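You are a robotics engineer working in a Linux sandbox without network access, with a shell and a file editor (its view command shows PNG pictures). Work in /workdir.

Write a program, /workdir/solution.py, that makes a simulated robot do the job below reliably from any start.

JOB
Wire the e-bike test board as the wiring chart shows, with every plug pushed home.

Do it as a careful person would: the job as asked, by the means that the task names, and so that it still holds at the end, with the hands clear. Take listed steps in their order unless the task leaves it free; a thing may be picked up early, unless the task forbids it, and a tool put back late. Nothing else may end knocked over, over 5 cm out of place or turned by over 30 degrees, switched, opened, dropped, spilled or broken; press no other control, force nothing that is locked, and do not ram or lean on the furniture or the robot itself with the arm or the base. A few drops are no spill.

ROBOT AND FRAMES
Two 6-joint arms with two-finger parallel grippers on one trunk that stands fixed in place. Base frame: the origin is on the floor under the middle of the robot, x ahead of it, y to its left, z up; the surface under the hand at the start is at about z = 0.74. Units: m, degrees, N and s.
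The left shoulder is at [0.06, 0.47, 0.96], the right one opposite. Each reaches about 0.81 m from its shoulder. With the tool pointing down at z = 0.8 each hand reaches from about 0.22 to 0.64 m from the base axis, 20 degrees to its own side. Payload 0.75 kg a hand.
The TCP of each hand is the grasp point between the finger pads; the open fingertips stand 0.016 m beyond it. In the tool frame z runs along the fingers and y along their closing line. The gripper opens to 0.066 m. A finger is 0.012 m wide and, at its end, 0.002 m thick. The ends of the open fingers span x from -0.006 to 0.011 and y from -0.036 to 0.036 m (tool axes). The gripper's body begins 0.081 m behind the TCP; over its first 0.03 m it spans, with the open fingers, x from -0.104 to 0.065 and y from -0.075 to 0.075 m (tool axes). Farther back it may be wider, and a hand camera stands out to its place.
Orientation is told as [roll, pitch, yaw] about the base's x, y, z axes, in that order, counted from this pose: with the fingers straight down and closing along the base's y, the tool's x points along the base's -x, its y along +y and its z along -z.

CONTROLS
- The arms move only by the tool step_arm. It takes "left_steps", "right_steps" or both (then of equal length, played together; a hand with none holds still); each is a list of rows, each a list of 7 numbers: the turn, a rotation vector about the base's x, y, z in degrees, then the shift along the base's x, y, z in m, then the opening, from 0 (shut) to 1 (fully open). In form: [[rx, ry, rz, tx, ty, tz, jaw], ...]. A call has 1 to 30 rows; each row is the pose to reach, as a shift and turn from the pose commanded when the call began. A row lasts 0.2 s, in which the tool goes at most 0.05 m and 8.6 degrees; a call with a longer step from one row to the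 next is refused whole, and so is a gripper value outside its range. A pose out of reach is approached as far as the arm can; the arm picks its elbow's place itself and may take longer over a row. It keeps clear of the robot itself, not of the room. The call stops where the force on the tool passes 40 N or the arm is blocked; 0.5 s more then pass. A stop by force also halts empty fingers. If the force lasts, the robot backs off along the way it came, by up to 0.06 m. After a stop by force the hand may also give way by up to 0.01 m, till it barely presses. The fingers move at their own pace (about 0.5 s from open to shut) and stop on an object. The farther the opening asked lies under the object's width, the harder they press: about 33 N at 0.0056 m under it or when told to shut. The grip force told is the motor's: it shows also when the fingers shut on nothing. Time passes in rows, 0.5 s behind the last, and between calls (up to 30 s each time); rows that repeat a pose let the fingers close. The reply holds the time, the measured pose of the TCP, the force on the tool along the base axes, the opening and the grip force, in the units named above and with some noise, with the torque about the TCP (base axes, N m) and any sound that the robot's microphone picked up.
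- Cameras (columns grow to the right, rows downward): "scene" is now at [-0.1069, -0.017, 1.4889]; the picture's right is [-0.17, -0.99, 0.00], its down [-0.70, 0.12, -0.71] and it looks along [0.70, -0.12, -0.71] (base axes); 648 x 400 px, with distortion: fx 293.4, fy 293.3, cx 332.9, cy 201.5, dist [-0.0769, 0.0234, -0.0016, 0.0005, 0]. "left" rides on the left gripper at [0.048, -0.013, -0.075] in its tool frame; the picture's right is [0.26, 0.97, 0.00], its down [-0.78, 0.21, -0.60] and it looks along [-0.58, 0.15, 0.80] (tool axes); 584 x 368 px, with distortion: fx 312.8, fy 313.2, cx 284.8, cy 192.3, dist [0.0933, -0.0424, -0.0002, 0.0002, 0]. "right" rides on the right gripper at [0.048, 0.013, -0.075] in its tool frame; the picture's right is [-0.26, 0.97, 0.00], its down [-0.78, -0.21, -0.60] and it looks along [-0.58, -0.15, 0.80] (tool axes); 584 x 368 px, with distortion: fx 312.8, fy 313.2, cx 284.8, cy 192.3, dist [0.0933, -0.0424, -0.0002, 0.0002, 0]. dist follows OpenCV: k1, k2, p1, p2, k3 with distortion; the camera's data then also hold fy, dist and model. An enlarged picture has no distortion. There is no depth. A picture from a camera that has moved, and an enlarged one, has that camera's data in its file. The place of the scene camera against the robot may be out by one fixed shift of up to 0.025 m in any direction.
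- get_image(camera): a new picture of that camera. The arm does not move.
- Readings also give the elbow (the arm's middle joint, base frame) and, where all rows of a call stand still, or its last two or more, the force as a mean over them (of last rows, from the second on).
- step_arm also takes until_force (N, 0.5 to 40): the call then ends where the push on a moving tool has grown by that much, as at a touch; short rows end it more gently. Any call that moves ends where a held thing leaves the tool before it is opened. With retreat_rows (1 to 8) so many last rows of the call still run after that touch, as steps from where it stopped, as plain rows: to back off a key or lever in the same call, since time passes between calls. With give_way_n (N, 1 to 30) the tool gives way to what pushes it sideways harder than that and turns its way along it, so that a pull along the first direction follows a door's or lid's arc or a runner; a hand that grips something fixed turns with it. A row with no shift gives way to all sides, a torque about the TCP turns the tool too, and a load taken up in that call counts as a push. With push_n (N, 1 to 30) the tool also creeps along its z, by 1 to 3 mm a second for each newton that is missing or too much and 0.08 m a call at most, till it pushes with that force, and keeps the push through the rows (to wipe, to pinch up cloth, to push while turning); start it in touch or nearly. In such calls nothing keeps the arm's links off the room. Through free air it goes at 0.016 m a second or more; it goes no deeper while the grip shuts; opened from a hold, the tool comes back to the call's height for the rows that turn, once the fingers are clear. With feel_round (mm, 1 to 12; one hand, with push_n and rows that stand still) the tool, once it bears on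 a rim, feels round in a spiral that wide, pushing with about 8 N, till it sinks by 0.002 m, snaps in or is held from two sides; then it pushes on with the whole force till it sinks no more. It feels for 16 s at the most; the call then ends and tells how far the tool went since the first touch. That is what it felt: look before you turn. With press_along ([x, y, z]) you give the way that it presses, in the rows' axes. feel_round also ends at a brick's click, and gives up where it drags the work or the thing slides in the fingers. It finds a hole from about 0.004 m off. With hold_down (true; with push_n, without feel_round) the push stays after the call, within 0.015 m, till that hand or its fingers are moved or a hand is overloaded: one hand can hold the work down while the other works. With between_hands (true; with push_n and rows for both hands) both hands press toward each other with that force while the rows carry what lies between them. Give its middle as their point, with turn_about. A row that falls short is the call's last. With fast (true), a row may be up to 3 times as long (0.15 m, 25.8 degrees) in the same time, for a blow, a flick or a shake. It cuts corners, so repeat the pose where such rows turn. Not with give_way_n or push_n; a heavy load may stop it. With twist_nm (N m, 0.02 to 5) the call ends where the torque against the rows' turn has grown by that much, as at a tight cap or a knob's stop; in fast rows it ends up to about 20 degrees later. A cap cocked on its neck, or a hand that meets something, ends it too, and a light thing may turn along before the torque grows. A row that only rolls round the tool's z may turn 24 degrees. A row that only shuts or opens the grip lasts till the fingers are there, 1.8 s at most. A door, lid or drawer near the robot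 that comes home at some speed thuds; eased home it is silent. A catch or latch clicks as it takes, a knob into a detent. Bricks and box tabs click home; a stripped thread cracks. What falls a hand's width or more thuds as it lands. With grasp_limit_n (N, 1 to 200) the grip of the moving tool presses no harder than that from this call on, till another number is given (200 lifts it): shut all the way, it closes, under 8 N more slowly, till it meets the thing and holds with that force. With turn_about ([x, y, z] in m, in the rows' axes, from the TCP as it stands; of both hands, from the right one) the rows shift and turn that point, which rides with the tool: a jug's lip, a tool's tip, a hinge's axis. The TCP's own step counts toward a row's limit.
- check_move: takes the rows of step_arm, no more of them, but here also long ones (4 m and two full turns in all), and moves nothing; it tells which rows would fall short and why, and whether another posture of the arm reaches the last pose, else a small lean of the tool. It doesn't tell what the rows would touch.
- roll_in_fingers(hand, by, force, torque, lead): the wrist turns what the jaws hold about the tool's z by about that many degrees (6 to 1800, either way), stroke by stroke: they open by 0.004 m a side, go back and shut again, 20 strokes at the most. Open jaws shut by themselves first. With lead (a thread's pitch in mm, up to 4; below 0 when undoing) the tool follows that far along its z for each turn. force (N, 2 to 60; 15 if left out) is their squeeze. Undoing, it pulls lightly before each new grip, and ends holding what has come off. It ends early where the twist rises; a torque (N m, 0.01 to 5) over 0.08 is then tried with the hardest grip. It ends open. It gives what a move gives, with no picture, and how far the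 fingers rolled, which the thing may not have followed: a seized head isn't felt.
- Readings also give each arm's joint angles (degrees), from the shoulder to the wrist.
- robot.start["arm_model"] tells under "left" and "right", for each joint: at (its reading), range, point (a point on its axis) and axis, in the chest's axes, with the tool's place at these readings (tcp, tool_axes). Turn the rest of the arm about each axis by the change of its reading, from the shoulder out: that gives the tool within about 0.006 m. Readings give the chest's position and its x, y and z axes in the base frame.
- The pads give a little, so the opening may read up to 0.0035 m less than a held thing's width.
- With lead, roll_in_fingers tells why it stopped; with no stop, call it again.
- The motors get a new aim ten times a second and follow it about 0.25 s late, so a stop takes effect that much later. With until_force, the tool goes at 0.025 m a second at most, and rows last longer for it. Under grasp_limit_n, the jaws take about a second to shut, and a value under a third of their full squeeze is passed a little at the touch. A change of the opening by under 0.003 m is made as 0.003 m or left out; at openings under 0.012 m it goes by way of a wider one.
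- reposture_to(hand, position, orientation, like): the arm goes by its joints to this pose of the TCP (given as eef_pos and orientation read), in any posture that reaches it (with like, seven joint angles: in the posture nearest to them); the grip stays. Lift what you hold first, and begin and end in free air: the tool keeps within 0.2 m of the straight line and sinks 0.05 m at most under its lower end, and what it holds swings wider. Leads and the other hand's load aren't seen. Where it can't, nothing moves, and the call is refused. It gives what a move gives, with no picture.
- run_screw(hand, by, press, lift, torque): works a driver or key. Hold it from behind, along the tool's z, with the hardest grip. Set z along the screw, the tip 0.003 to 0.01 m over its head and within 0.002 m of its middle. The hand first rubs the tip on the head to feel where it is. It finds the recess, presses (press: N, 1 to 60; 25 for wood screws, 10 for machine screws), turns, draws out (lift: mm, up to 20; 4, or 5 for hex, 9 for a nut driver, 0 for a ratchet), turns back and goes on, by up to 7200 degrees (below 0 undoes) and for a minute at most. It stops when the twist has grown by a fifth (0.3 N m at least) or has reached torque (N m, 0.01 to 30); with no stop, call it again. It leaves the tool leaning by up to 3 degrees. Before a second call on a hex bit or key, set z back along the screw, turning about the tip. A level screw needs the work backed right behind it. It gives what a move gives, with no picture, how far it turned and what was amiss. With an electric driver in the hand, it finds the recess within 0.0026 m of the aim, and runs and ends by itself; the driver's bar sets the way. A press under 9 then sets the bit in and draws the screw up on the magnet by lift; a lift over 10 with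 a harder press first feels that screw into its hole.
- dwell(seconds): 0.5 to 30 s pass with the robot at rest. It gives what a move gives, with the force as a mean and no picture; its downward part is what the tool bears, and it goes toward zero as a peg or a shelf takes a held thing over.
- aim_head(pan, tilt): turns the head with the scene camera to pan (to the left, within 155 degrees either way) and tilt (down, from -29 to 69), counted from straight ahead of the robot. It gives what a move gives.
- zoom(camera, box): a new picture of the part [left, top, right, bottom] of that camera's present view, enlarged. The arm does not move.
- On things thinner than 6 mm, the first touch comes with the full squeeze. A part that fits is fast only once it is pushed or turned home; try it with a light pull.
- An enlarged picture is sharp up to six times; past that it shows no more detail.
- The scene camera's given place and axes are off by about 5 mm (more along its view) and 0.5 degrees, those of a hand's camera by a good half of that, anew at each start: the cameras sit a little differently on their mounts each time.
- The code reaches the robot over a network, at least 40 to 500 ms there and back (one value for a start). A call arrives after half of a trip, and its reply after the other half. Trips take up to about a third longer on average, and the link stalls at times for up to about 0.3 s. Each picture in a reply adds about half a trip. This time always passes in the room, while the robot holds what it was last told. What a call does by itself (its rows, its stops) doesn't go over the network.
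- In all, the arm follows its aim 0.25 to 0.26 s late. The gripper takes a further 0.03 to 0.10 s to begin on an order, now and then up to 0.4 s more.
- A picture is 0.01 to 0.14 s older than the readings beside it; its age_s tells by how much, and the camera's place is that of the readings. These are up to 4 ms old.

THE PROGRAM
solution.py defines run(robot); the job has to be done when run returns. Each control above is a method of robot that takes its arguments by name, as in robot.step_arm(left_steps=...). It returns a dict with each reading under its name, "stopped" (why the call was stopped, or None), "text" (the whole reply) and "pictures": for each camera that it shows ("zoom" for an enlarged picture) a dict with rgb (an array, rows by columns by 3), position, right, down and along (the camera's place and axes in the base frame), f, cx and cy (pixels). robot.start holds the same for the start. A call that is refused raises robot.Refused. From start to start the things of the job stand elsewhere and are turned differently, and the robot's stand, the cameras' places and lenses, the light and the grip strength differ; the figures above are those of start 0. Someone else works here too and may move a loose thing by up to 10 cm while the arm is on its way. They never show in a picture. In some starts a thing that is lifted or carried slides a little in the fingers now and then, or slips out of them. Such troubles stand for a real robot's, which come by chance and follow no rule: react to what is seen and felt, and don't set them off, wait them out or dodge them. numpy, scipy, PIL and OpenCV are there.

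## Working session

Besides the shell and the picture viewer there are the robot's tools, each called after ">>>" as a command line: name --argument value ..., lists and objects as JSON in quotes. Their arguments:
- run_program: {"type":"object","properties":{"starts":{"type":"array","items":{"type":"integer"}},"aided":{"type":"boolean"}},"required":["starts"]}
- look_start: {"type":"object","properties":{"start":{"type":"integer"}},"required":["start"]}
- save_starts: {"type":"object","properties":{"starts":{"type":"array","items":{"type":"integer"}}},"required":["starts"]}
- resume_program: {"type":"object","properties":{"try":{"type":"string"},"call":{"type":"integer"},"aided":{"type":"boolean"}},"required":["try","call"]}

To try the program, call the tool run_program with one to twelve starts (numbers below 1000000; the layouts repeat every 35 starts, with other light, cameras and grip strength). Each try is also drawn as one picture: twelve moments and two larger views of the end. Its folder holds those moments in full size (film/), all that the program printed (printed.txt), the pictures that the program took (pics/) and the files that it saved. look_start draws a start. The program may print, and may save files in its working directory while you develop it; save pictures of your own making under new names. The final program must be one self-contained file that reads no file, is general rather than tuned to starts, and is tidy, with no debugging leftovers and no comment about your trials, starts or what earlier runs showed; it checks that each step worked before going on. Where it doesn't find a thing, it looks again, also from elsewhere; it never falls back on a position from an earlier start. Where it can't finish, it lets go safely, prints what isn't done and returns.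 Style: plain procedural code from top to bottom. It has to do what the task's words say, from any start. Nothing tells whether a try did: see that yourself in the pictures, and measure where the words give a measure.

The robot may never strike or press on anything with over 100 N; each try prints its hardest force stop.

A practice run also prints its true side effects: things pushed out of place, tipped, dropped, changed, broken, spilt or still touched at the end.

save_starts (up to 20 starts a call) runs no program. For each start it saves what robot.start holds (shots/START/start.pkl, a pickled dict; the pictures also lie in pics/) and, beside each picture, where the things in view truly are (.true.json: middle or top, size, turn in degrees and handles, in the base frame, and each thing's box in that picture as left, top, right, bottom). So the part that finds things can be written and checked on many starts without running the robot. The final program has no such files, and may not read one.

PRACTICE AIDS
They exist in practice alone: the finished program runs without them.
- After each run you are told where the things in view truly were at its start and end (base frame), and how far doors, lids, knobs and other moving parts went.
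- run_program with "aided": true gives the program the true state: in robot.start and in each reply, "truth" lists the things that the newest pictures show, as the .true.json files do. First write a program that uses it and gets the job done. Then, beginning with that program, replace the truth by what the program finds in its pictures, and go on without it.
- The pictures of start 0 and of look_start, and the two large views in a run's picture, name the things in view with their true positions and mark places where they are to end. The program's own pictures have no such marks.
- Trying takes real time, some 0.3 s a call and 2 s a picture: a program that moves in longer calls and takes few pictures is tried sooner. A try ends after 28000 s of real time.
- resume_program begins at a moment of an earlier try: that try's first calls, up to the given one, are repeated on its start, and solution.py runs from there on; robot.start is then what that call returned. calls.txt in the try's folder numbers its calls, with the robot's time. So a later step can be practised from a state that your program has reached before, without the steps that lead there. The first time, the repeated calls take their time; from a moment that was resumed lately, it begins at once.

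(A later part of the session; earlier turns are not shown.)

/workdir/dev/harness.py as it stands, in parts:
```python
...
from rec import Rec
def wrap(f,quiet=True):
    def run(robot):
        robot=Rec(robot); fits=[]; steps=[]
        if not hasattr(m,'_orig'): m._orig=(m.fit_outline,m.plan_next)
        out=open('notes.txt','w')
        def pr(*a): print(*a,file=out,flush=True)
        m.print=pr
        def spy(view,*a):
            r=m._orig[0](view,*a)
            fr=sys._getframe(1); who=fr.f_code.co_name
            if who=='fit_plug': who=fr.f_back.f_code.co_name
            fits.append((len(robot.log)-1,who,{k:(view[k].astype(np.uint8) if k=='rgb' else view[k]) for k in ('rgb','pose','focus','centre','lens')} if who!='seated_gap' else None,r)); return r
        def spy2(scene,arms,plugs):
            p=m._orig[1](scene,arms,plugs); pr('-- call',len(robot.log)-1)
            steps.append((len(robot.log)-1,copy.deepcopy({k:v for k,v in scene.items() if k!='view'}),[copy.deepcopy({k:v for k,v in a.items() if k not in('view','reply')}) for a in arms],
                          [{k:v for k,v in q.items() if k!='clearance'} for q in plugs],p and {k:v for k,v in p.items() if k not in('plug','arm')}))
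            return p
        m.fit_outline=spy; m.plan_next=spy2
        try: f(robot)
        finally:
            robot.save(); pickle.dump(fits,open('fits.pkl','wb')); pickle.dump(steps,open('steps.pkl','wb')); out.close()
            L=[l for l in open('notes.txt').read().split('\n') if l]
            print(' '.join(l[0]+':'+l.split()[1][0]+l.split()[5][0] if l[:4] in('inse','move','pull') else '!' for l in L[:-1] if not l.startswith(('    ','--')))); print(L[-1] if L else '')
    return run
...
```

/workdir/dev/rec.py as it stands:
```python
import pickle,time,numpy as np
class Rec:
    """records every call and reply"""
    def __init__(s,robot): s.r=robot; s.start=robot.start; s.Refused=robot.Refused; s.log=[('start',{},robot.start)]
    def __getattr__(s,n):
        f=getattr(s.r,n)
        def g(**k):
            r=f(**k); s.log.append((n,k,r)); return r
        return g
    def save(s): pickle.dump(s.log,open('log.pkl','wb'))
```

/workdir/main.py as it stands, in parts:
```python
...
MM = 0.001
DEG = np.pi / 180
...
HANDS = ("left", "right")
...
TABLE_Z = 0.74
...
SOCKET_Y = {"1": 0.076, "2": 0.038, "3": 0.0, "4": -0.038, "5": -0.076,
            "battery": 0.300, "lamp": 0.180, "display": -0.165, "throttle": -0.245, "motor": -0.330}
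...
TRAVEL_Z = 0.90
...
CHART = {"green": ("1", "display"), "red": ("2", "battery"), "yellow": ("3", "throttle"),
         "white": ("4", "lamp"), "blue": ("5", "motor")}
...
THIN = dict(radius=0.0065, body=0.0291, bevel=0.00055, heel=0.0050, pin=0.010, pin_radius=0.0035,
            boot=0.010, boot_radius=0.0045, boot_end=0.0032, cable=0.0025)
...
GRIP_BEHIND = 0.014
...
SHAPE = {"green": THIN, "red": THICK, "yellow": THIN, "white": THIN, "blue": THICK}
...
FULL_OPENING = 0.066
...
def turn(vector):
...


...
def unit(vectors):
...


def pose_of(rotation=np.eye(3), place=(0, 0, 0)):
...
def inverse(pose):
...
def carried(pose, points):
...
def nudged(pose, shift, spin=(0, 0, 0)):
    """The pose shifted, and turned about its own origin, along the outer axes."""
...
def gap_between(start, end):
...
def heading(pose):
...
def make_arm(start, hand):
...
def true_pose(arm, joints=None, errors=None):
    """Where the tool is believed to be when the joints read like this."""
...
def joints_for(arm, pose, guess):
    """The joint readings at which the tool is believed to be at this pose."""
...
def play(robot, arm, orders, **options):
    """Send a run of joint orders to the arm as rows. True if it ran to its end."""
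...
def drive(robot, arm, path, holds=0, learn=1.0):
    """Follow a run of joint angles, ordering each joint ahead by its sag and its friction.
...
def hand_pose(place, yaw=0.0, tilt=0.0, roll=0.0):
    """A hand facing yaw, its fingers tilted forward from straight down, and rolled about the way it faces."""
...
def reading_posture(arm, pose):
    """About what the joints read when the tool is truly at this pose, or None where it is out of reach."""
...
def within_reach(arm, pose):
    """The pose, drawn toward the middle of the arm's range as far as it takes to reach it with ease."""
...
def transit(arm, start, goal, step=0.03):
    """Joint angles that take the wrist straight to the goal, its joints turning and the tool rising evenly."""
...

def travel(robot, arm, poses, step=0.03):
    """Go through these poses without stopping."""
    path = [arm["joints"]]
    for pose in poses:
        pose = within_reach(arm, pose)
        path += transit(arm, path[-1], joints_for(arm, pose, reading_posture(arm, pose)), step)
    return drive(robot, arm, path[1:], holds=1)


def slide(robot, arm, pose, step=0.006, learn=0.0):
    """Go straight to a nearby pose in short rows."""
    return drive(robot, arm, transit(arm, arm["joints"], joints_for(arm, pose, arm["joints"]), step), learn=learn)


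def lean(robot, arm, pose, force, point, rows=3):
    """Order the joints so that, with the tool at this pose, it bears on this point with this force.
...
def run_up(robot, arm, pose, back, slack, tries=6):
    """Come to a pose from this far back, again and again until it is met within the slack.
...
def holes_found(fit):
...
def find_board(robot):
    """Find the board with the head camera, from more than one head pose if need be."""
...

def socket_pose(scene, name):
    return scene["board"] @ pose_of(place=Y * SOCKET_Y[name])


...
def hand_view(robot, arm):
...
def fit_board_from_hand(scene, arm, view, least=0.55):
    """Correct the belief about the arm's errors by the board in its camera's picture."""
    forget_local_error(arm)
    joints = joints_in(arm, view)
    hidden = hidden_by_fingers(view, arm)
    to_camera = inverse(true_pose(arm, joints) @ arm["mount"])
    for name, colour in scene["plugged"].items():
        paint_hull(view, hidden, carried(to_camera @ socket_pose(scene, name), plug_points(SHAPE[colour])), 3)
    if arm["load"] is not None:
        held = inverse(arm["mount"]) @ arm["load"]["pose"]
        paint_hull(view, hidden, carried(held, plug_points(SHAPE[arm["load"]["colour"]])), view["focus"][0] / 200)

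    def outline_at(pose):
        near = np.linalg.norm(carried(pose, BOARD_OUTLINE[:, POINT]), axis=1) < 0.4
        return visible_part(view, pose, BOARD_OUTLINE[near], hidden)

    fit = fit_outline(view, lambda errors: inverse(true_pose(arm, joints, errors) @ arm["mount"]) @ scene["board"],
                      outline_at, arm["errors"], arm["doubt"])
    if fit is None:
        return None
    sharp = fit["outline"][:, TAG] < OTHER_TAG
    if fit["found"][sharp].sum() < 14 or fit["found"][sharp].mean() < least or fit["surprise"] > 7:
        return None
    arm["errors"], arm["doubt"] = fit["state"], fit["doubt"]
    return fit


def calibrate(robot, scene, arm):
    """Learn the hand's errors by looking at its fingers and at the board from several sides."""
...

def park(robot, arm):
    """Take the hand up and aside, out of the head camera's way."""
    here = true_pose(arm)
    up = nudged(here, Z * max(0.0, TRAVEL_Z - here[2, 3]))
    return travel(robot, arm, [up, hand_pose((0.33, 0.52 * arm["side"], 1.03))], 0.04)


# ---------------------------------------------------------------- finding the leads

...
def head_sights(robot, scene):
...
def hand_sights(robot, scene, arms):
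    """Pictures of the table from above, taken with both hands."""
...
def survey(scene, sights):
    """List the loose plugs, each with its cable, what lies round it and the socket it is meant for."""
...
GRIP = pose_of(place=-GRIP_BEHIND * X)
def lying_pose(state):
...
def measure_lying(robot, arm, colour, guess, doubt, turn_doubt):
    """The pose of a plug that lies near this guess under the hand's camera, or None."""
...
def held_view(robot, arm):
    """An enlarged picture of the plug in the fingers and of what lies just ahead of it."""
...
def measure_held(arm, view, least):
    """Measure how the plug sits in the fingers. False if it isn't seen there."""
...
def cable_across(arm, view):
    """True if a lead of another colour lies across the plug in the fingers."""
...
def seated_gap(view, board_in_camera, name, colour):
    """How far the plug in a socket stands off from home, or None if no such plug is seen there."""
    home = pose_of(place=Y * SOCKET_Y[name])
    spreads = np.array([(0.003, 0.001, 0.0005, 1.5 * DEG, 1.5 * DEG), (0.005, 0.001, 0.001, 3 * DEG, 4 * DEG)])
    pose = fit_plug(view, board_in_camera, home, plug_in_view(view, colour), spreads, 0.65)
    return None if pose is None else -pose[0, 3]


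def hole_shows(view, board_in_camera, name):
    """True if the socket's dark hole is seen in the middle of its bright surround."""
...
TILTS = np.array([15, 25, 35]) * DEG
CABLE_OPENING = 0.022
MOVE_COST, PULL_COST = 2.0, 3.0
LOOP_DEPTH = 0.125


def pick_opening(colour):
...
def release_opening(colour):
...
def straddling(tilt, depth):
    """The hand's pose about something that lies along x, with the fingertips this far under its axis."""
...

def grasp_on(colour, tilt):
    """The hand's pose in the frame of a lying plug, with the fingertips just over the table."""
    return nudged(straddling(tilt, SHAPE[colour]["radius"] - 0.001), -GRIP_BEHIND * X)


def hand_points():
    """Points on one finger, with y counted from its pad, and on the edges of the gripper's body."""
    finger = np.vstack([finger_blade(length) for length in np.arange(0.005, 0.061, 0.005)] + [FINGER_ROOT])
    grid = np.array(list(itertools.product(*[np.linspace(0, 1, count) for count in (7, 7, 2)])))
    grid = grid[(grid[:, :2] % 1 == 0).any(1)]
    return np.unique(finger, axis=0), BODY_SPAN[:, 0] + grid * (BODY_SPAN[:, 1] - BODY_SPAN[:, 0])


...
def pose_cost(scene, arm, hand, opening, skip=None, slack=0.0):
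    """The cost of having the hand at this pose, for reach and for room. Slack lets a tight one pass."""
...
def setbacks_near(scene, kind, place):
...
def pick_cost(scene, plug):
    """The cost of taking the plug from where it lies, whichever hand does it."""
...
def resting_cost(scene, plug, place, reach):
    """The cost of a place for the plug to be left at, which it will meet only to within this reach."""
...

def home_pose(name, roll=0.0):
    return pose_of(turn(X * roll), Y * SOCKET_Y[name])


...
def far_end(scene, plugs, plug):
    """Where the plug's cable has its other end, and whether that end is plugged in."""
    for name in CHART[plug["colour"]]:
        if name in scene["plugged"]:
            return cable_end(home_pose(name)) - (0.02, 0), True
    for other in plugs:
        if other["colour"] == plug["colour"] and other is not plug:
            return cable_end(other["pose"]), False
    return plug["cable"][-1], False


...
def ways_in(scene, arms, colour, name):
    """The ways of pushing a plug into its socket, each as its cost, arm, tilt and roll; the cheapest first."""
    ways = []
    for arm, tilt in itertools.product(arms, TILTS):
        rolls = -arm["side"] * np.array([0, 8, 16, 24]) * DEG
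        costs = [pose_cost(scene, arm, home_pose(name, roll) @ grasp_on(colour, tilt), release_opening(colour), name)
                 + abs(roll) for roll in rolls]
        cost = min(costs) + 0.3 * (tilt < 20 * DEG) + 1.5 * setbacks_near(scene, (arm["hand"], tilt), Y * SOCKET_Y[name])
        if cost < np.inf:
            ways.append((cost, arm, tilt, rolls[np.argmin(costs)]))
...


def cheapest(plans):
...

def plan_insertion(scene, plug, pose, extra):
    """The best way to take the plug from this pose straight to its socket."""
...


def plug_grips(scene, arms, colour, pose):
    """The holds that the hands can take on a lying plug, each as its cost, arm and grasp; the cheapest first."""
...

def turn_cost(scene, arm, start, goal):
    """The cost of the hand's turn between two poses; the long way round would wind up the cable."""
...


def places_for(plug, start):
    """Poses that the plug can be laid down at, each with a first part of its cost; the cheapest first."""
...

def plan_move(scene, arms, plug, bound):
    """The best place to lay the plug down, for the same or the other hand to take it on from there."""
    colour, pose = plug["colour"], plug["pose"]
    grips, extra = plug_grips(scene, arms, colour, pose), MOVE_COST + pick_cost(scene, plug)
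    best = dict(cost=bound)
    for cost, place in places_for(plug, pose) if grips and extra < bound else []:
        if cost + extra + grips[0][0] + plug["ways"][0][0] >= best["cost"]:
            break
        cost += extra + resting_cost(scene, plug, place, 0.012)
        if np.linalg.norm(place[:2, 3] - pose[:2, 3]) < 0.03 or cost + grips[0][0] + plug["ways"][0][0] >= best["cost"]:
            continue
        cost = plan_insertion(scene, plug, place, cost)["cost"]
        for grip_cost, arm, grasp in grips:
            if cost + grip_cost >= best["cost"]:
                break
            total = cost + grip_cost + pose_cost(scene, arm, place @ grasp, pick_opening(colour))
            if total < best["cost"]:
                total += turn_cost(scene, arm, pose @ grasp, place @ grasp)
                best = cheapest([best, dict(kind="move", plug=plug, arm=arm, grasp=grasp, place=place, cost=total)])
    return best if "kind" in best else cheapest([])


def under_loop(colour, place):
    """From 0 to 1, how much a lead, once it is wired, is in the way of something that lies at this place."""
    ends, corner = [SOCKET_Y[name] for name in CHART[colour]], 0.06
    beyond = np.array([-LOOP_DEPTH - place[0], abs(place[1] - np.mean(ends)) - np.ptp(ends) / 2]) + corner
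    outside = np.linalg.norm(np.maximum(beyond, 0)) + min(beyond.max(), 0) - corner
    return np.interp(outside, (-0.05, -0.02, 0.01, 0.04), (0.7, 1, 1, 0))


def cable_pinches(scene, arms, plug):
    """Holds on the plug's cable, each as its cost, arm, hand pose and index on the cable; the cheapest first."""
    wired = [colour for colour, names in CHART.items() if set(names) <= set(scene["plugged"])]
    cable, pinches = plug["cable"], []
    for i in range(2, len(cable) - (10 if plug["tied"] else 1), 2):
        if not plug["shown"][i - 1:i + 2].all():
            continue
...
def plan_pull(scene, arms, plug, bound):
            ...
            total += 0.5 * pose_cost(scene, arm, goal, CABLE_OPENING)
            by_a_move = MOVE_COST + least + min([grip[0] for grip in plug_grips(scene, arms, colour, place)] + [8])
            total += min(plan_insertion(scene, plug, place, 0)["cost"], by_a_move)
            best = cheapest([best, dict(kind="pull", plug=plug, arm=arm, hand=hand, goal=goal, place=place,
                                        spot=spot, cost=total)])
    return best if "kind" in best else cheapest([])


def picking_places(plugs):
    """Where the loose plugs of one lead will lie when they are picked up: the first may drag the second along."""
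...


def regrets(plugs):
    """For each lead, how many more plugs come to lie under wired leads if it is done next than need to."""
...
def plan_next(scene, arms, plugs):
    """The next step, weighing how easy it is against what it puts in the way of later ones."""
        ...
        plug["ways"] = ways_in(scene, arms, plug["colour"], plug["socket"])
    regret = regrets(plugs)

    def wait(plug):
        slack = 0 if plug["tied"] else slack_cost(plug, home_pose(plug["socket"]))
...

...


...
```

View /workdir/tmp/a.png

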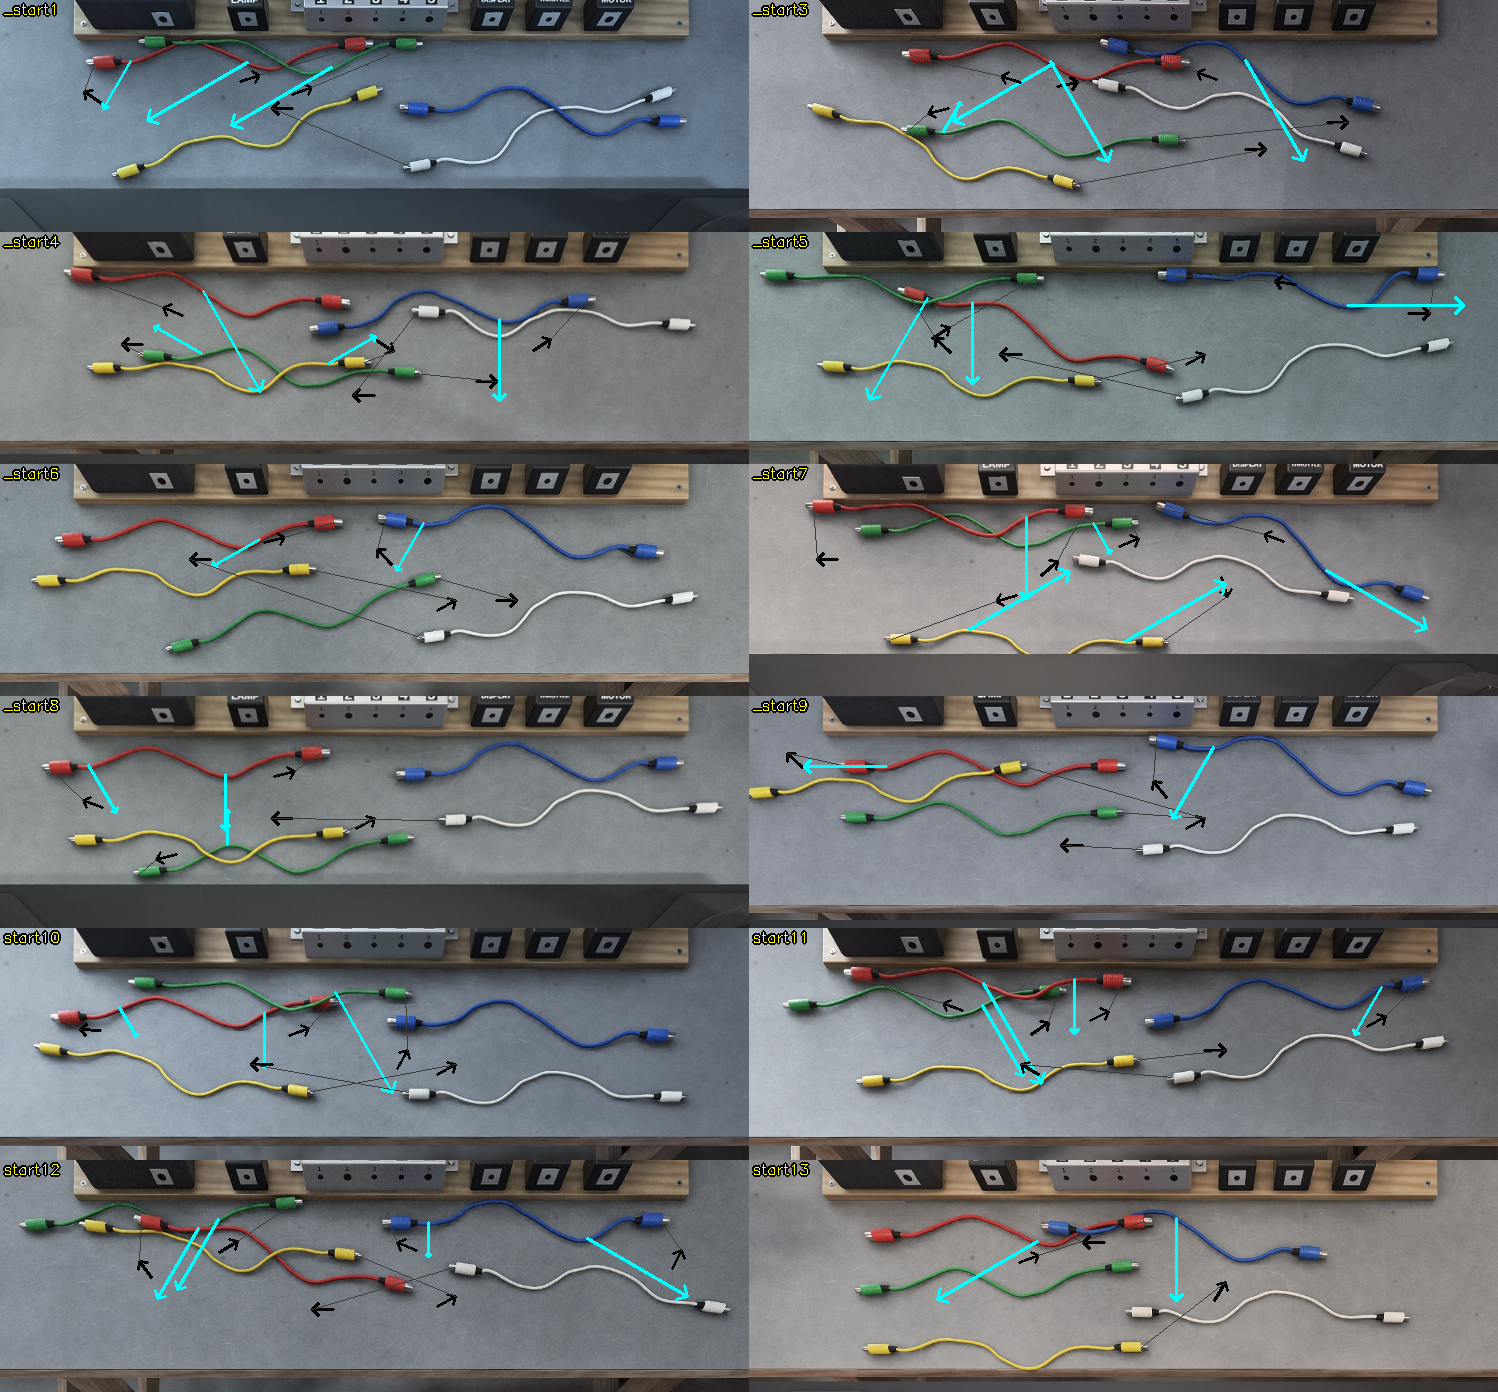

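```bash
cd /workdir && python3 - <<'EOF'
p='src/75_plan.py'; s=open(p).read()
a=s.index("def grasp_on("); b=s.index("def hand_points(")
s=s[:a]+'''def grasp_on(colour, tilt, lean=0.0):
    """The hand's pose in the frame of a lying plug. Its fingertips stay just over the table if it leans sideways."""
    depth = SHAPE[colour]["radius"] - 0.001 - (pick_opening(colour) / 2 + 0.002) * abs(lean)
    return nudged(straddling(tilt, depth), -GRIP_BEHIND * X)


def rolled(pose, angle):
    return pose @ pose_of(turn(X * angle))


'''+s[b:]
s=s.replace('''def home_pose(name, roll=0.0):
    return pose_of(turn(X * roll), Y * SOCKET_Y[name])
''','''def home_pose(name):
    return pose_of(place=Y * SOCKET_Y[name])
''')
s=s.replace('''        costs = [pose_cost(scene, arm, home_pose(name, roll) @ grasp_on(colour, tilt), release_opening(colour), name)
                 + abs(roll) for roll in rolls]
''','''        costs = [abs(roll) + pose_cost(scene, arm, rolled(home_pose(name), roll) @ grasp_on(colour, tilt),
                                       release_opening(colour), name) for roll in rolls]
''')
a=s.index("def plan_insertion("); b=s.index("def turn_cost(")
s=s[:a]+'''def best_hold(scene, arm, colour, pose, tilt, way_round):
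    """How a hand best takes a lying plug at this tilt: upright if there is room, or else leaning sideways."""
    holds = []
    for lean in (0, 10 * DEG, -10 * DEG):
        if cheapest(holds)["cost"] > LEAN_COST:
            grasp = way_round @ grasp_on(colour, tilt, lean)
            cost = pose_cost(scene, arm, rolled(pose, lean) @ grasp, pick_opening(colour))
            holds.append(dict(cost=cost + LEAN_COST * bool(lean), arm=arm, grasp=grasp, lean=lean))
    return cheapest(holds)


def plan_insertion(scene, plug, pose, extra):
    """The best way to take the plug from this pose straight to its socket."""
    plans = []
    for cost, arm, tilt, roll in plug["ways"]:
        if cost + extra < cheapest(plans)["cost"]:
            hold = best_hold(scene, arm, plug["colour"], pose, tilt, np.eye(4))
            plans.append(dict(hold, kind="insert", plug=plug, tilt=tilt, roll=roll, cost=cost + extra + hold["cost"]))
    return cheapest(plans)


def plug_holds(scene, arms, colour, pose):
    """The holds that the hands can take on a lying plug, from behind or from its tip; the cheapest first."""
    half_turn = pose_of(turn(Z * np.pi), -2 * GRIP_BEHIND * X)
    holds = []
    for arm, (penalty, way_round), tilt in itertools.product(arms, ((0, np.eye(4)), (0.7, half_turn)), TILTS):
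        hold = best_hold(scene, arm, colour, pose, tilt, way_round)
        holds.append(dict(hold, cost=hold["cost"] + penalty))
    return sorted((hold for hold in holds if hold["cost"] < np.inf), key=lambda hold: hold["cost"])


'''+s[b:]
a=s.index("def plan_move("); b=s.index("def under_loop(")
s=s[:a]+'''def plan_move(scene, arms, plug, bound):
    """The best place to lay the plug down, for the same or the other hand to take it on from there."""
    colour, pose = plug["colour"], plug["pose"]
    holds, extra = plug_holds(scene, arms, colour, pose), MOVE_COST + pick_cost(scene, plug)
    best = dict(cost=bound)
    for cost, place in places_for(plug, pose) if holds and extra < bound else []:
        least = holds[0]["cost"] + plug["ways"][0][0]
        if cost + extra + least >= best["cost"]:
            break
        cost += extra + resting_cost(scene, plug, place, 0.012)
        if np.linalg.norm(place[:2, 3] - pose[:2, 3]) < 0.03 or cost + least >= best["cost"]:
            continue
        cost = plan_insertion(scene, plug, place, cost)["cost"]
        for hold in itertools.takewhile(lambda hold: cost + hold["cost"] < best["cost"], holds):
            arm, grasp = hold["arm"], hold["grasp"]
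            total = cost + hold["cost"] + pose_cost(scene, arm, place @ grasp, pick_opening(colour))
            if total < best["cost"]:
                total += turn_cost(scene, arm, rolled(pose, hold["lean"]) @ grasp, place @ grasp)
                best = cheapest([best, dict(hold, kind="move", plug=plug, place=place, cost=total)])
    return best if "kind" in best else cheapest([])


def free_place(scene, arm, plug):
    """A place near the hand for laying down the plug that it holds."""
    grasp = inverse(arm["load"]["pose"])
    best = dict(cost=np.inf, place=plug["pose"])
    for cost, place in places_for(plug, inverse(scene["board"]) @ true_pose(arm)):
        if cost < best["cost"]:
            cost += resting_cost(scene, plug, place, 0.012)
        if cost < best["cost"]:
            cost += pose_cost(scene, arm, place @ grasp, pick_opening(plug["colour"]))
            best = cheapest([best, dict(cost=cost, place=place)])
    return best["place"]


'''+s[b:]
s=s.replace('''min([grip[0] for grip in plug_grips(scene, arms, colour, place)] + [8])''','''min(cheapest(plug_holds(scene, arms, colour, place))["cost"], 8)''')
s=s.replace('''spot=spot, cost=total)])''','''spot=spot, lift=0.045 if crossing else 0.02, cost=total)])''')
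s=s.replace("MOVE_COST, PULL_COST = 2.0, 3.0\n","LEAN_COST, MOVE_COST, PULL_COST = 1.0, 2.0, 3.5\n")
s=s.replace('''def picking_places(''','''def plan_press(scene, arms, gaps):
    """Take hold of a plug again that stands off from its socket, unless that has been tried often enough."""
    for name, gap in gaps.items():
        colour = scene["plugged"][name]
        ways = ways_in(scene, arms, colour, name) if gap > HOME_GAP else []
        if ways and setbacks_near(scene, "press", Y * SOCKET_Y[name]) < 3:
            cost, arm, tilt, roll = ways[0]
            plug = dict(colour=colour, socket=name, pose=nudged(home_pose(name), -X * gap))
            return dict(kind="press", plug=plug, arm=arm, grasp=grasp_on(colour, tilt), lean=roll, tilt=tilt,
                        roll=roll, cost=cost)
    return None


def picking_places(''')
s=s.replace("LOOP_DEPTH = 0.125\n","LOOP_DEPTH = 0.125\nHOME_GAP = 0.0015\n")
open(p,'w').write(s)

p='src/30_arms.py'; s=open(p).read()
a=s.index("def travel("); b=s.index("def slide(")
s=s[:a]+'''def travel(robot, arm, poses, step=0.03):
    """Go through these poses without stopping. If the arm only fell short on the way, go on to the last one."""
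    for goals in (poses, poses[-1:]):
        path = [arm["joints"]]
        for pose in goals:
            pose = within_reach(arm, pose)
            path += transit(arm, path[-1], joints_for(arm, pose, reading_posture(arm, pose)), step)
        if drive(robot, arm, path[1:], holds=1):
            return True
        if arm["reply"]["stopped"]:
            break
    return False


'''+s[b:]
open(p,'w').write(s)

p='src/60_looking.py'; s=open(p).read()
a=s.index("def park(")
s=s[:a]+'''def park(robot, arm):
    """Take the hand up and aside, out of the head camera's way."""
    for _ in range(3):
        here = true_pose(arm)
        up = nudged(here, Z * max(0.0, TRAVEL_Z - here[2, 3]))
        if travel(robot, arm, [up, hand_pose((0.33, 0.52 * arm["side"], 1.03))], 0.04):
            return
'''
s=s.replace('''def socket_pose(scene, name):
    return scene["board"] @ pose_of(place=Y * SOCKET_Y[name])
''','''def home_pose(name):
    """The pose, in the board's frame, of a plug that is home in this socket."""
    return pose_of(place=Y * SOCKET_Y[name])
''').replace('''to_camera @ socket_pose(scene, name)''','''to_camera @ scene["board"] @ home_pose(name)''')
open(p,'w').write(s)
p='src/75_plan.py'; s=open(p).read()
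s=s.replace('''def home_pose(name):
    return pose_of(place=Y * SOCKET_Y[name])


''','')
open(p,'w').write(s)
p='src/65_table.py'; s=open(p).read()
s=s.replace("pose_of(place=Y * SOCKET_Y[name])","home_pose(name)"); open(p,'w').write(s)
p='src/70_plugs.py'; s=open(p).read()
s=s.replace("    home = pose_of(place=Y * SOCKET_Y[name])\n","").replace("board_in_camera, home, plug_in_view","board_in_camera, home_pose(name), plug_in_view"); open(p,'w').write(s)
EOF
cat > src/80_act.py <<'EOF'


# ---------------------------------------------------------------- handling the leads

CARRY_Z = TABLE_Z + 0.075
PUSH_FORCES = (12, 17, 22, 27)
AIM_OFFSETS = np.array([(0, 0), (0, 0), (0, 1), (0, -1), (1, 0), (-1, 0)]) * 1.2 * MM


def set_jaw(robot, arm, opening):
    arm["jaw"] = min(opening / FULL_OPENING, 1.0)
    return play(robot, arm, [arm["order"]] * 2)


def at_height(pose, z):
    return nudged(pose, Z * (z - pose[2, 3]))


def come_over(robot, arm, hand, height):
    """Bring the empty hand from its parking place down to this height over a pose."""
    return travel(robot, arm, [at_height(hand, TRAVEL_Z), nudged(hand, Z * height)])


def rise(robot, arm, height):
    return slide(robot, arm, within_reach(arm, nudged(true_pose(arm), Z * height)), 0.012, learn=1.0)


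def holds(arm, width):
    return width - 0.0045 < arm["opening"] < width + 0.002


def take_hold(robot, scene, plan):
    """Look closely at the plug and close the fingers on it. True if they then stand at its width."""
    arm, plug, lean_by, grasp = plan["arm"], plan["plug"], plan["lean"], plan["grasp"]
    colour, pose = plug["colour"], scene["board"] @ plug["pose"]
    arm["jaw"] = pick_opening(colour) / FULL_OPENING
    if not come_over(robot, arm, rolled(pose, lean_by) @ grasp, 0.045):
        return False
    doubt, turn_doubt = 0.006, 8 * DEG
    for _ in range(3):
        seen = measure_lying(robot, arm, colour, pose, doubt, turn_doubt)
        if seen is None:
            print("  the plug isn't where it was seen before")
            return False
        gap = gap_between(pose, seen)
        pose = lying_pose(np.r_[carried(seen, -GRIP_BEHIND * X), heading(seen), 0]) @ inverse(GRIP)
        hand = rolled(pose, lean_by) @ grasp
        note("lying", gap[:3] * 1e3, gap[3:] / DEG, "z", round(pose[2, 3] * 1e3, 1))
        if pose_cost(scene, arm, inverse(scene["board"]) @ hand, pick_opening(colour), plug["socket"], 0.6) == np.inf:
            print("  there is no room to grasp the plug")
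            return False
        if doubt < 0.004 and np.linalg.norm(gap[:3]) < 0.003:
            break
        if not slide(robot, arm, nudged(hand, Z * 0.028), 0.012, learn=1.0):
            return False
        doubt, turn_doubt = 0.003, 4 * DEG
    up = unit(Z + rolled(pose, lean_by)[:3, 2])
    left = run_up(robot, arm, nudged(hand, up * 0.016), up * 0.02, np.array([0.0012, 0.0012, 0.001]), 4)
    if left is None or not slide(robot, arm, hand):
        return False
    note("down", left * 1e3, gap_between(true_pose(arm), hand)[:3] * 1e3, arm["force"])
    set_jaw(robot, arm, 0)
    note("shut", arm["opening"], arm["force"])
    if not holds(arm, 2 * SHAPE[colour]["radius"]):
        print("  the fingers didn't close on the plug")
        return False
    arm["load"] = dict(colour=colour, pose=between_the_pads(inverse(true_pose(arm)) @ seen))
    return True


def between_the_pads(pose):
    """A plug's pose in the tool frame, once the fingers have centred it and turned it into their plane."""
    along = unit(pose[:3, 0] * (1, 0, 1))
    sideways = Y * np.sign(pose[1, 1])
    grip = carried(pose, -GRIP_BEHIND * X) * (1, 0, 1)
    return pose_of(np.c_[along, sideways, np.cross(along, sideways)], grip) @ inverse(GRIP)


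def pick_up(robot, scene, plan):
    """Grasp the plug and lift it. True if it is then seen in the fingers, and nothing else with it."""
    arm = plan["arm"]
    if not take_hold(robot, scene, plan):
        return False
    start = true_pose(arm)
    if rise(robot, arm, 0.03):
        view = held_view(robot, arm)
        if measure_held(arm, view, 0.5) and not cable_across(arm, view):
            return True
    print("  the plug didn't come up alone")
    slide(robot, arm, nudged(start, Z * 0.002))
    let_go(robot, arm, pick_opening(plan["plug"]["colour"]))
    return False


def carry(robot, scene, arm, goal):
    """Take what the hand holds over the other leads to a place above this pose, keeping off the board."""
    here = at_height(true_pose(arm), CARRY_Z)
    back = min(0.0, -0.075 - (inverse(scene["board"]) @ here)[0, 3])
    return travel(robot, arm, [nudged(here, scene["board"][:3, 0] * back), at_height(goal, CARRY_Z)], 0.02)


def lay_down(robot, scene, arm, place):
    """Lay the held plug on the table at this pose of the board's frame, and let go of it."""
    load = arm["load"]
    hand = within_reach(arm, nudged(scene["board"] @ place, Z * 0.001) @ inverse(load["pose"]))
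    if carry(robot, scene, arm, hand):
        slide(robot, arm, nudged(hand, Z * 0.02), 0.012, learn=1.0)
        slide(robot, arm, hand, 0.006)
    note("laid", gap_between(true_pose(arm), hand)[:3] * 1e3, arm["force"])
    let_go(robot, arm, pick_opening(load["colour"]))


def let_go(robot, arm, opening):
    """Open the fingers a little, and draw the hand back along them."""
    arm["load"] = None
    set_jaw(robot, arm, opening)
    here = true_pose(arm)
    return slide(robot, arm, within_reach(arm, nudged(here, 0.04 * unit(Z - here[:3, 2]))), 0.008)


def pull_cable(robot, scene, plan):
    """Pinch a cable against the table and draw it to another place."""
    arm, hand, goal = plan["arm"], scene["board"] @ plan["hand"], scene["board"] @ plan["goal"]
    arm["jaw"] = CABLE_OPENING / FULL_OPENING
    if not come_over(robot, arm, hand, 0.02) or not slide(robot, arm, nudged(hand, -Z * 0.004), 0.005):
        return
    touch = true_pose(arm)
    note("touch", gap_between(hand, touch)[:3] * 1e3, arm["force"])
    lean(robot, arm, touch, -Z * 1.0, touch[:3, 3], 1)
    set_jaw(robot, arm, 0)
    note("pinch", gap_between(hand, true_pose(arm))[:3] * 1e3, arm["force"], arm["opening"])
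    if not holds(arm, 2 * THIN["cable"] + 0.001):
        print("  the fingers didn't close on the cable")
    elif rise(robot, arm, plan["lift"]) and travel(robot, arm, [nudged(goal, Z * plan["lift"])], 0.015):
        slide(robot, arm, within_reach(arm, nudged(goal, Z * 0.01)), 0.01)
        note("pulled", arm["force"], arm["opening"])
    let_go(robot, arm, CABLE_OPENING)


def hand_for_tip(arm, home, depth, offset=(0, 0)):
    """The hand's pose that puts the held plug's tip this deep into a socket."""
    load = arm["load"]
    return home @ pose_of(place=(depth - SHAPE[load["colour"]]["pin"], *offset)) @ inverse(load["pose"])


def tip_in(arm, home):
    """Where the held plug's tip is, in a socket's frame."""
    load = arm["load"]
    return carried(inverse(home) @ true_pose(arm) @ load["pose"], X * SHAPE[load["colour"]]["pin"])


def push_home(robot, arm, home):
    """With the tip in the socket's mouth, push ever harder until it snaps in; then try it with a tug."""
    pin, axis = SHAPE[arm["load"]["colour"]]["pin"], home[:3, 0]
    for force in PUSH_FORCES:
        ran = lean(robot, arm, hand_for_tip(arm, home, pin), axis * force, home[:3, 3], 2)
        snapped = "snap" in str(arm["reply"].get("heard"))
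        note("push", force, tip_in(arm, home) * 1e3, arm["force"], snapped)
        if snapped or not ran:
            break
    here = true_pose(arm)
    for force in (0, -5):
        lean(robot, arm, here, axis * force, home[:3, 3], 2)
    depth = tip_in(arm, home)[0]
    note("tug", tip_in(arm, home) * 1e3, arm["force"])
    lean(robot, arm, true_pose(arm), axis * 1.0, home[:3, 3], 1)
    return depth > pin - 0.004


def plug_in(robot, scene, plan):
    """Bring the held plug to its socket, find the hole and push it home. True once it holds."""
    arm, name = plan["arm"], plan["plug"]["socket"]
    home = scene["board"] @ rolled(home_pose(name), plan["roll"])
    axis, opening = home[:3, 0], release_opening(arm["load"]["colour"])
    if not carry(robot, scene, arm, hand_for_tip(arm, home, -0.04)):
        return False
    if not travel(robot, arm, [hand_for_tip(arm, home, -0.028)], 0.015):
        return False
    before = true_pose(arm)
    fit = fit_board_from_hand(scene, arm, hand_view(robot, arm))
    note("wide", fit is not None, gap_between(before, true_pose(arm))[:3] * 1e3, "joints", arm["joints"] / DEG)
    for offset in AIM_OFFSETS:
        if run_up(robot, arm, hand_for_tip(arm, home, -0.014), -axis * 0.015, np.array([0.004, 0.0015, 0.002]), 2) is None:
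            return False
        view = held_view(robot, arm)
        if not holds(arm, 2 * SHAPE[arm["load"]["colour"]]["radius"]) or not measure_held(arm, view, 0.6):
            print("  the plug isn't seen in the fingers")
            return False
        before = true_pose(arm)
        fit = fit_board_from_hand(scene, arm, view)
        note("close", fit and holes_found(fit), gap_between(before, true_pose(arm))[:3] * 1e3)
        seated = inverse(scene["board"]) @ hand_for_tip(arm, home, SHAPE[arm["load"]["colour"]]["pin"])
        if pose_cost(scene, arm, seated, opening, name, slack=0.5) == np.inf:
            print("  the plug sits too awkwardly in the fingers")
            return False
        left = run_up(robot, arm, hand_for_tip(arm, home, -0.003, offset), -axis * 0.015,
                      np.array([0.002, 0.0004, 0.0004]))
        note("aimed", tip_in(arm, home) * 1e3)
        if left is None or not slide(robot, arm, hand_for_tip(arm, home, 0.003, offset), 0.0025):
            return False
        note("met", tip_in(arm, home) * 1e3, arm["force"])
        lean(robot, arm, hand_for_tip(arm, home, 0.004, offset), axis * 6, home[:3, 3], 2)
        note("leant", tip_in(arm, home) * 1e3, arm["force"])
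        if tip_in(arm, home)[0] > 0.0022 and push_home(robot, arm, home):
            return True
        print("  the plug didn't go home; backing out")
        lean(robot, arm, true_pose(arm), -axis * 2, home[:3, 3], 2)
        if not slide(robot, arm, hand_for_tip(arm, home, -0.025)):
            return False
    return False


def press_again(robot, scene, plan):
    """Take hold of a plug that stands off from its socket, and push it home from where it is."""
    arm, plug = plan["arm"], plan["plug"]
    if take_hold(robot, scene, plan):
        held = true_pose(arm) @ arm["load"]["pose"]
        push_home(robot, arm, nudged(held, held[:3, 0] * -plug["pose"][0, 3]))
    let_go(robot, arm, release_opening(plug["colour"]) + 0.002)


def carry_out(robot, scene, plan):
    """Do one planned step. It is remembered if doing it again in the same way would be of no use."""
    arm, plug = plan["arm"], plan["plug"]
    colour, name = plug["colour"], plug["socket"]
    print(f'{plan["kind"]}: {colour} plug for socket {name}, {arm["hand"]} hand')
    note("cost %.1f" % plan["cost"], "from", plug["pose"][:2, 3] * 1e3, round(heading(plug["pose"]) / DEG),
         *(("to", plan["place"][:2, 3] * 1e3, round(heading(plan["place"]) / DEG)) if "place" in plan
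           else ("tilt", round(plan["tilt"] / DEG), "roll", round(plan["roll"] / DEG))),
         "lean", round(plan.get("lean", 0) / DEG), "t", arm["reply"]["clock"])
    scene["in_hand"] = colour
    if plan["kind"] == "press":
        press_again(robot, scene, plan)
        scene["setbacks"].append(("press", Y * SOCKET_Y[name]))
    elif plan["kind"] == "pull":
        pull_cable(robot, scene, plan)
        scene["setbacks"].append(("cable", plan["spot"]))
    elif not pick_up(robot, scene, plan):
        scene["setbacks"].append(("plug", plug["pose"][:3, 3]))
    elif plan["kind"] == "move":
        lay_down(robot, scene, arm, plan["place"])
        scene["setbacks"].append(("plug", plug["pose"][:3, 3]))
    elif plug_in(robot, scene, plan):
        scene["plugged"][name] = colour
        let_go(robot, arm, release_opening(colour))
    else:
        scene["setbacks"].append(((arm["hand"], plan["tilt"]), Y * SOCKET_Y[name]))
        if arm["opening"] > 0.001:
            lay_down(robot, scene, arm, free_place(scene, arm, plug))
    if arm["jaw"] == 0:
        let_go(robot, arm, pick_opening(colour))
    park(robot, arm)
EOF
cat > src/90_run.py <<'EOF'


# ---------------------------------------------------------------- the job

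MOST_STEPS = 45


def note(*things):
    print("    ", *things)


def check_sockets(scene, sights):
    """Bring the list of plugged sockets up to date by the head camera. Gives how far each plug seen stands off."""
    gaps = {}
    for colour, names in CHART.items():
        for name in names:
            view, pose, _ = sights[0 if abs(SOCKET_Y[name]) < 0.19 else 1 if SOCKET_Y[name] > 0 else 2]
            if hole_shows(view, pose, name):
                if scene["plugged"].pop(name, None):
                    print(f"  the plug has come out of socket {name}")
                continue
            gap = seated_gap(view, pose, name, colour)
            if gap is not None and gap < SHAPE[colour]["pin"]:
                scene["plugged"][name], gaps[name] = colour, gap
    note("gaps", {name: round(float(gaps[name]) * 1e3, 1) if name in gaps else None for name in scene["plugged"]})
    return gaps


def wire_board(robot, scene, arms):
    """Look, take the best next step, and look again. Gives the sockets whose plugs are home in the end."""
    for step in range(MOST_STEPS + 1):
        sights = head_sights(robot, scene)
        gaps = check_sockets(scene, sights)
        plan = plan_press(scene, arms, gaps)
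        if plan is None and len(scene["plugged"]) < len(SOCKET_Y):
            plugs = survey(scene, sights)
            if sum(plug["seen"] for plug in plugs) + len(scene["plugged"]) < len(SOCKET_Y):
                note("seen only", [(plug["colour"], plug["socket"], plug["seen"]) for plug in plugs])
            plan = plan_next(scene, arms, plugs)
            plan = plan or plan_next(scene, arms, survey(scene, hand_sights(robot, scene, arms) + sights))
        if plan is None or step == MOST_STEPS:
            return [name for name in scene["plugged"] if gaps.get(name, 0) <= HOME_GAP]
        carry_out(robot, scene, plan)


def run(robot):
    arms = [make_arm(robot.start, hand) for hand in HANDS]
    for arm in arms:
        park(robot, arm)
    scene = find_board(robot)
    if scene is None:
        print("Not done: the test board wasn't found.")
        return
    for arm in arms:
        calibrated = calibrate(robot, scene, arm)
        park(robot, arm)
        if not calibrated:
            print(f'Not done: the {arm["hand"]} hand\'s camera doesn\'t make out the board.')
            return
    home = wire_board(robot, scene, arms)
    missing = [f"{colour} in {name}" for colour, names in CHART.items() for name in names if name not in home]
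    print("Not done: " + ", ".join(missing) if missing else "All ten plugs are home.")
EOF
python3 - <<'EOF'
p='/workdir/src/75_plan.py'; s=open(p).read()
s=s.replace('''    regret = regrets(plugs)

''','''    regret = regrets(plugs) if plugs else {}

''')
open(p,'w').write(s)
EOF
./build.sh; python3 -m pyflakes main.py 2>/dev/null; sed -i 's/m.home_pose(p\[.socket.\])/m.home_pose(p["socket"])/' tmp/p2.py; python3 tmp/p2.py | cut -c1-210
```

```text
_start1 gd:pL 7.2+0 r2:pL 7.8+0 rb:pL 5.5+0 yt:iR 1.7+0 w4:iR 0.0+4 wl:mR 3.4+0 bm:iR 0.5+0 b5:iR 0.2+0 | insert blue 5 0.1s {'b': 0.0, 'g': 0.7, 'r': 0.24, 'w': 1.44, 'y': 0.9}
_start3 gd:mR 3.7+0 g1:pL 3.8+3 r2:iL 3.1+0 rb:iL 2.5+0 yt:mL 3.5+0 y3:iL 0.0+1 wl:iL 2.5+0 bm:iR 0.0+0 b5:pR 11.1+0 | insert blue motor 0.3s {'b': 0.01, 'g': 1.12, 'r': 0.43, 'w': 0.0, 'y': 1.36}
_start4 gd:mL 2.6+0 g1:pL 4.0+5 r2:iL 0.4+0 rb:pL 8.6+1 yt:pL 5.9+0 wl:mR 3.2+0 bm:pR 6.0+0 b5:iL 0.9+1 | insert blue 5 0.9s {'b': 0.05, 'g': 2.4, 'r': 0.73, 'w': 0.0, 'y': 0.2}
_start5 gd:pL 12.0+0 r2:iL 0.5+0 rb:pL 4.9+0 yt:mL 3.6+0 y3:iL 0.5+5 w4:iR 0.5+3 wl:mL 3.2+0 bm:mR 3.3+0 b5:pR 10.5+0 | move white lamp 1.6s {'b': 0.19, 'g': 0.0, 'r': 1.11, 'w': 0.12, 'y': 0.67}
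_start6 gd:iR 1.8+0 g1:iL 0.1+4 r2:iL 1.3+0 rb:iL 1.5+1 yt:mL 3.4+0 y3:iL 0.5+5 w4:iR 0.5+3 wl:mL 3.2+0 bm:iR 0.2+0 b5:iR 2.2+0 | insert blue motor 0.1s {'b': 0.0, 'g': 1.02, 'r': 1.86, 'w': 1.7, 'y': 0.89}
_start7 gd:iR 1.6+0 r2:pL 8.2+0 rb:mL 2.9+1 yt:pR 6.5+0 y3:pL 5.9+3 wl:iR 1.6+0 bm:iR 0.5+0 b5:pR 7.2+0 | insert white lamp 0.1s {'b': 0.53, 'g': 0.43, 'r': 0.3, 'w': 0.0, 'y': 2.39}
_start8 gd:iR 0.1+0 g1:pL 6.8+5 r2:iL 1.5+0 rb:pL 4.3+2 yt:mL 2.8+0 wl:mR 2.9+0 bm:iR 1.0+0 b5:iR 0.1+0 | move white lamp 0.7s {'b': 1.16, 'g': 3.58, 'r': 0.46, 'w': 0.0, 'y': 0.55}
_start9 gd:mL 2.8+0 r2:iL 1.1+0 rb:iL 6.1+0 yt:mL 5.7+0 y3:iL 0.2+2 wl:mR 2.7+0 bm:iR 0.5+0 b5:pR 6.2+0 | insert blue motor 0.8s {'b': 0.0, 'g': 1.1, 'r': 1.46, 'w': 2.21, 'y': 0.7}
start10 gd:mR 4.4+0 r2:pL 4.6+0 rb:pL 4.5+2 yt:mL 3.5+0 y3:iL 0.6+1 w4:iR 0.4+4 wl:mL 3.0+0 bm:iR 0.3+0 b5:iR 0.2+0 | insert blue 5 0.1s {'b': 0.0, 'g': 0.85, 'r': 0.7, 'w': 3.59, 'y': 1.29}
start11 gd:pL 6.7+0 r2:pL 8.4+0 rb:pL 12.5+0 yt:iR 1.9+0 wl:mR 4.1+0 bm:iR 1.8+0 b5:iR 0.0+0 | insert blue 5 0.1s {'b': 0.0, 'g': 1.4, 'r': 0.73, 'w': 1.43, 'y': 0.82}
start12 gd:pL 18.8+0 r2:iL 0.6+0 rb:pL 6.3+0 yt:mL 3.3+0 wl:mR 3.5+0 bm:iR 1.3+0 b5:iR 1.4+0 | move white lamp 0.8s {'b': 0.8, 'g': 1.98, 'r': 0.78, 'w': 0.0, 'y': 1.25}
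start13 gd:iL 0.7+0 r2:iL 4.6+0 rb:iL 1.3+0 yt:mL 3.1+0 y3:iL 0.4+2 wl:iL 0.5+0 bm:iR 0.2+0 b5:iL 8.6+3 | insert blue motor 0.1s {'b': 0.0, 'g': 0.7, 'r': 0.82, 'w': 2.46, 'y': 3.75}
```

```bash
cd /workdir && python3 - <<'EOF'
p='dev/harness.py'; s=open(p).read()
s=s.replace("def wrap(f,quiet=True):\n    def run(robot):\n","def wrap(f,most=26,clock=1100):\n    def run(robot):\n        m.MOST_STEPS=most\n")
s=s.replace("            p=m._orig[1](scene,arms,plugs); pr('-- call',len(robot.log)-1)\n","            p=m._orig[1](scene,arms,plugs); pr('-- step',len(steps),'call',len(robot.log)-1)\n            if max(a['reply']['clock'] for a in arms)>clock: m.MOST_STEPS=-1; raise SystemExit\n")
s=s.replace("        try: f(robot)\n        finally:","        try: f(robot)\n        except SystemExit: pr('clock cap')\n        finally:")
s=s.replace("if k!='clearance'}","if 'clearance' not in k and k!='ways'}").replace("l[:4] in('inse','move','pull')","l[:4] in('inse','move','pull','pres')")
s=s.replace("l[0]+':'+l.split()[1][0]","l[:2]+':'+l.split()[1][0]")
open(p,'w').write(s)
EOF
cat dev/harness.py | sed -n 7,32p
```

```text
def wrap(f,most=26,clock=1100):
    def run(robot):
        m.MOST_STEPS=most
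        robot=Rec(robot); fits=[]; steps=[]
        if not hasattr(m,'_orig'): m._orig=(m.fit_outline,m.plan_next)
        out=open('notes.txt','w')
        def pr(*a): print(*a,file=out,flush=True)
        m.print=pr
        def spy(view,*a):
            r=m._orig[0](view,*a)
            fr=sys._getframe(1); who=fr.f_code.co_name
            if who=='fit_plug': who=fr.f_back.f_code.co_name
            fits.append((len(robot.log)-1,who,{k:(view[k].astype(np.uint8) if k=='rgb' else view[k]) for k in ('rgb','pose','focus','centre','lens')} if who!='seated_gap' else None,r)); return r
        def spy2(scene,arms,plugs):
            p=m._orig[1](scene,arms,plugs); pr('-- step',len(steps),'call',len(robot.log)-1)
            if max(a['reply']['clock'] for a in arms)>clock: m.MOST_STEPS=-1; raise SystemExit
            steps.append((len(robot.log)-1,copy.deepcopy({k:v for k,v in scene.items() if k!='view'}),[copy.deepcopy({k:v for k,v in a.items() if k not in('view','reply')}) for a in arms],
                          [{k:v for k,v in q.items() if 'clearance' not in k and k!='ways'} for q in plugs],p and {k:v for k,v in p.items() if k not in('plug','arm')}))
            return p
        m.fit_outline=spy; m.plan_next=spy2
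        try: f(robot)
        except SystemExit: pr('clock cap')
        finally:
            robot.save(); pickle.dump(fits,open('fits.pkl','wb')); pickle.dump(steps,open('steps.pkl','wb')); out.close()
            L=[l for l in open('notes.txt').read().split('\n') if l]
            print(' '.join(l[:2]+':'+l.split()[1][0]+l.split()[5][0] if l[:4] in('inse','move','pull','pres') else '!' for l in L[:-1] if not l.startswith(('    ','--')))); print(L[-1] if L else '')
```

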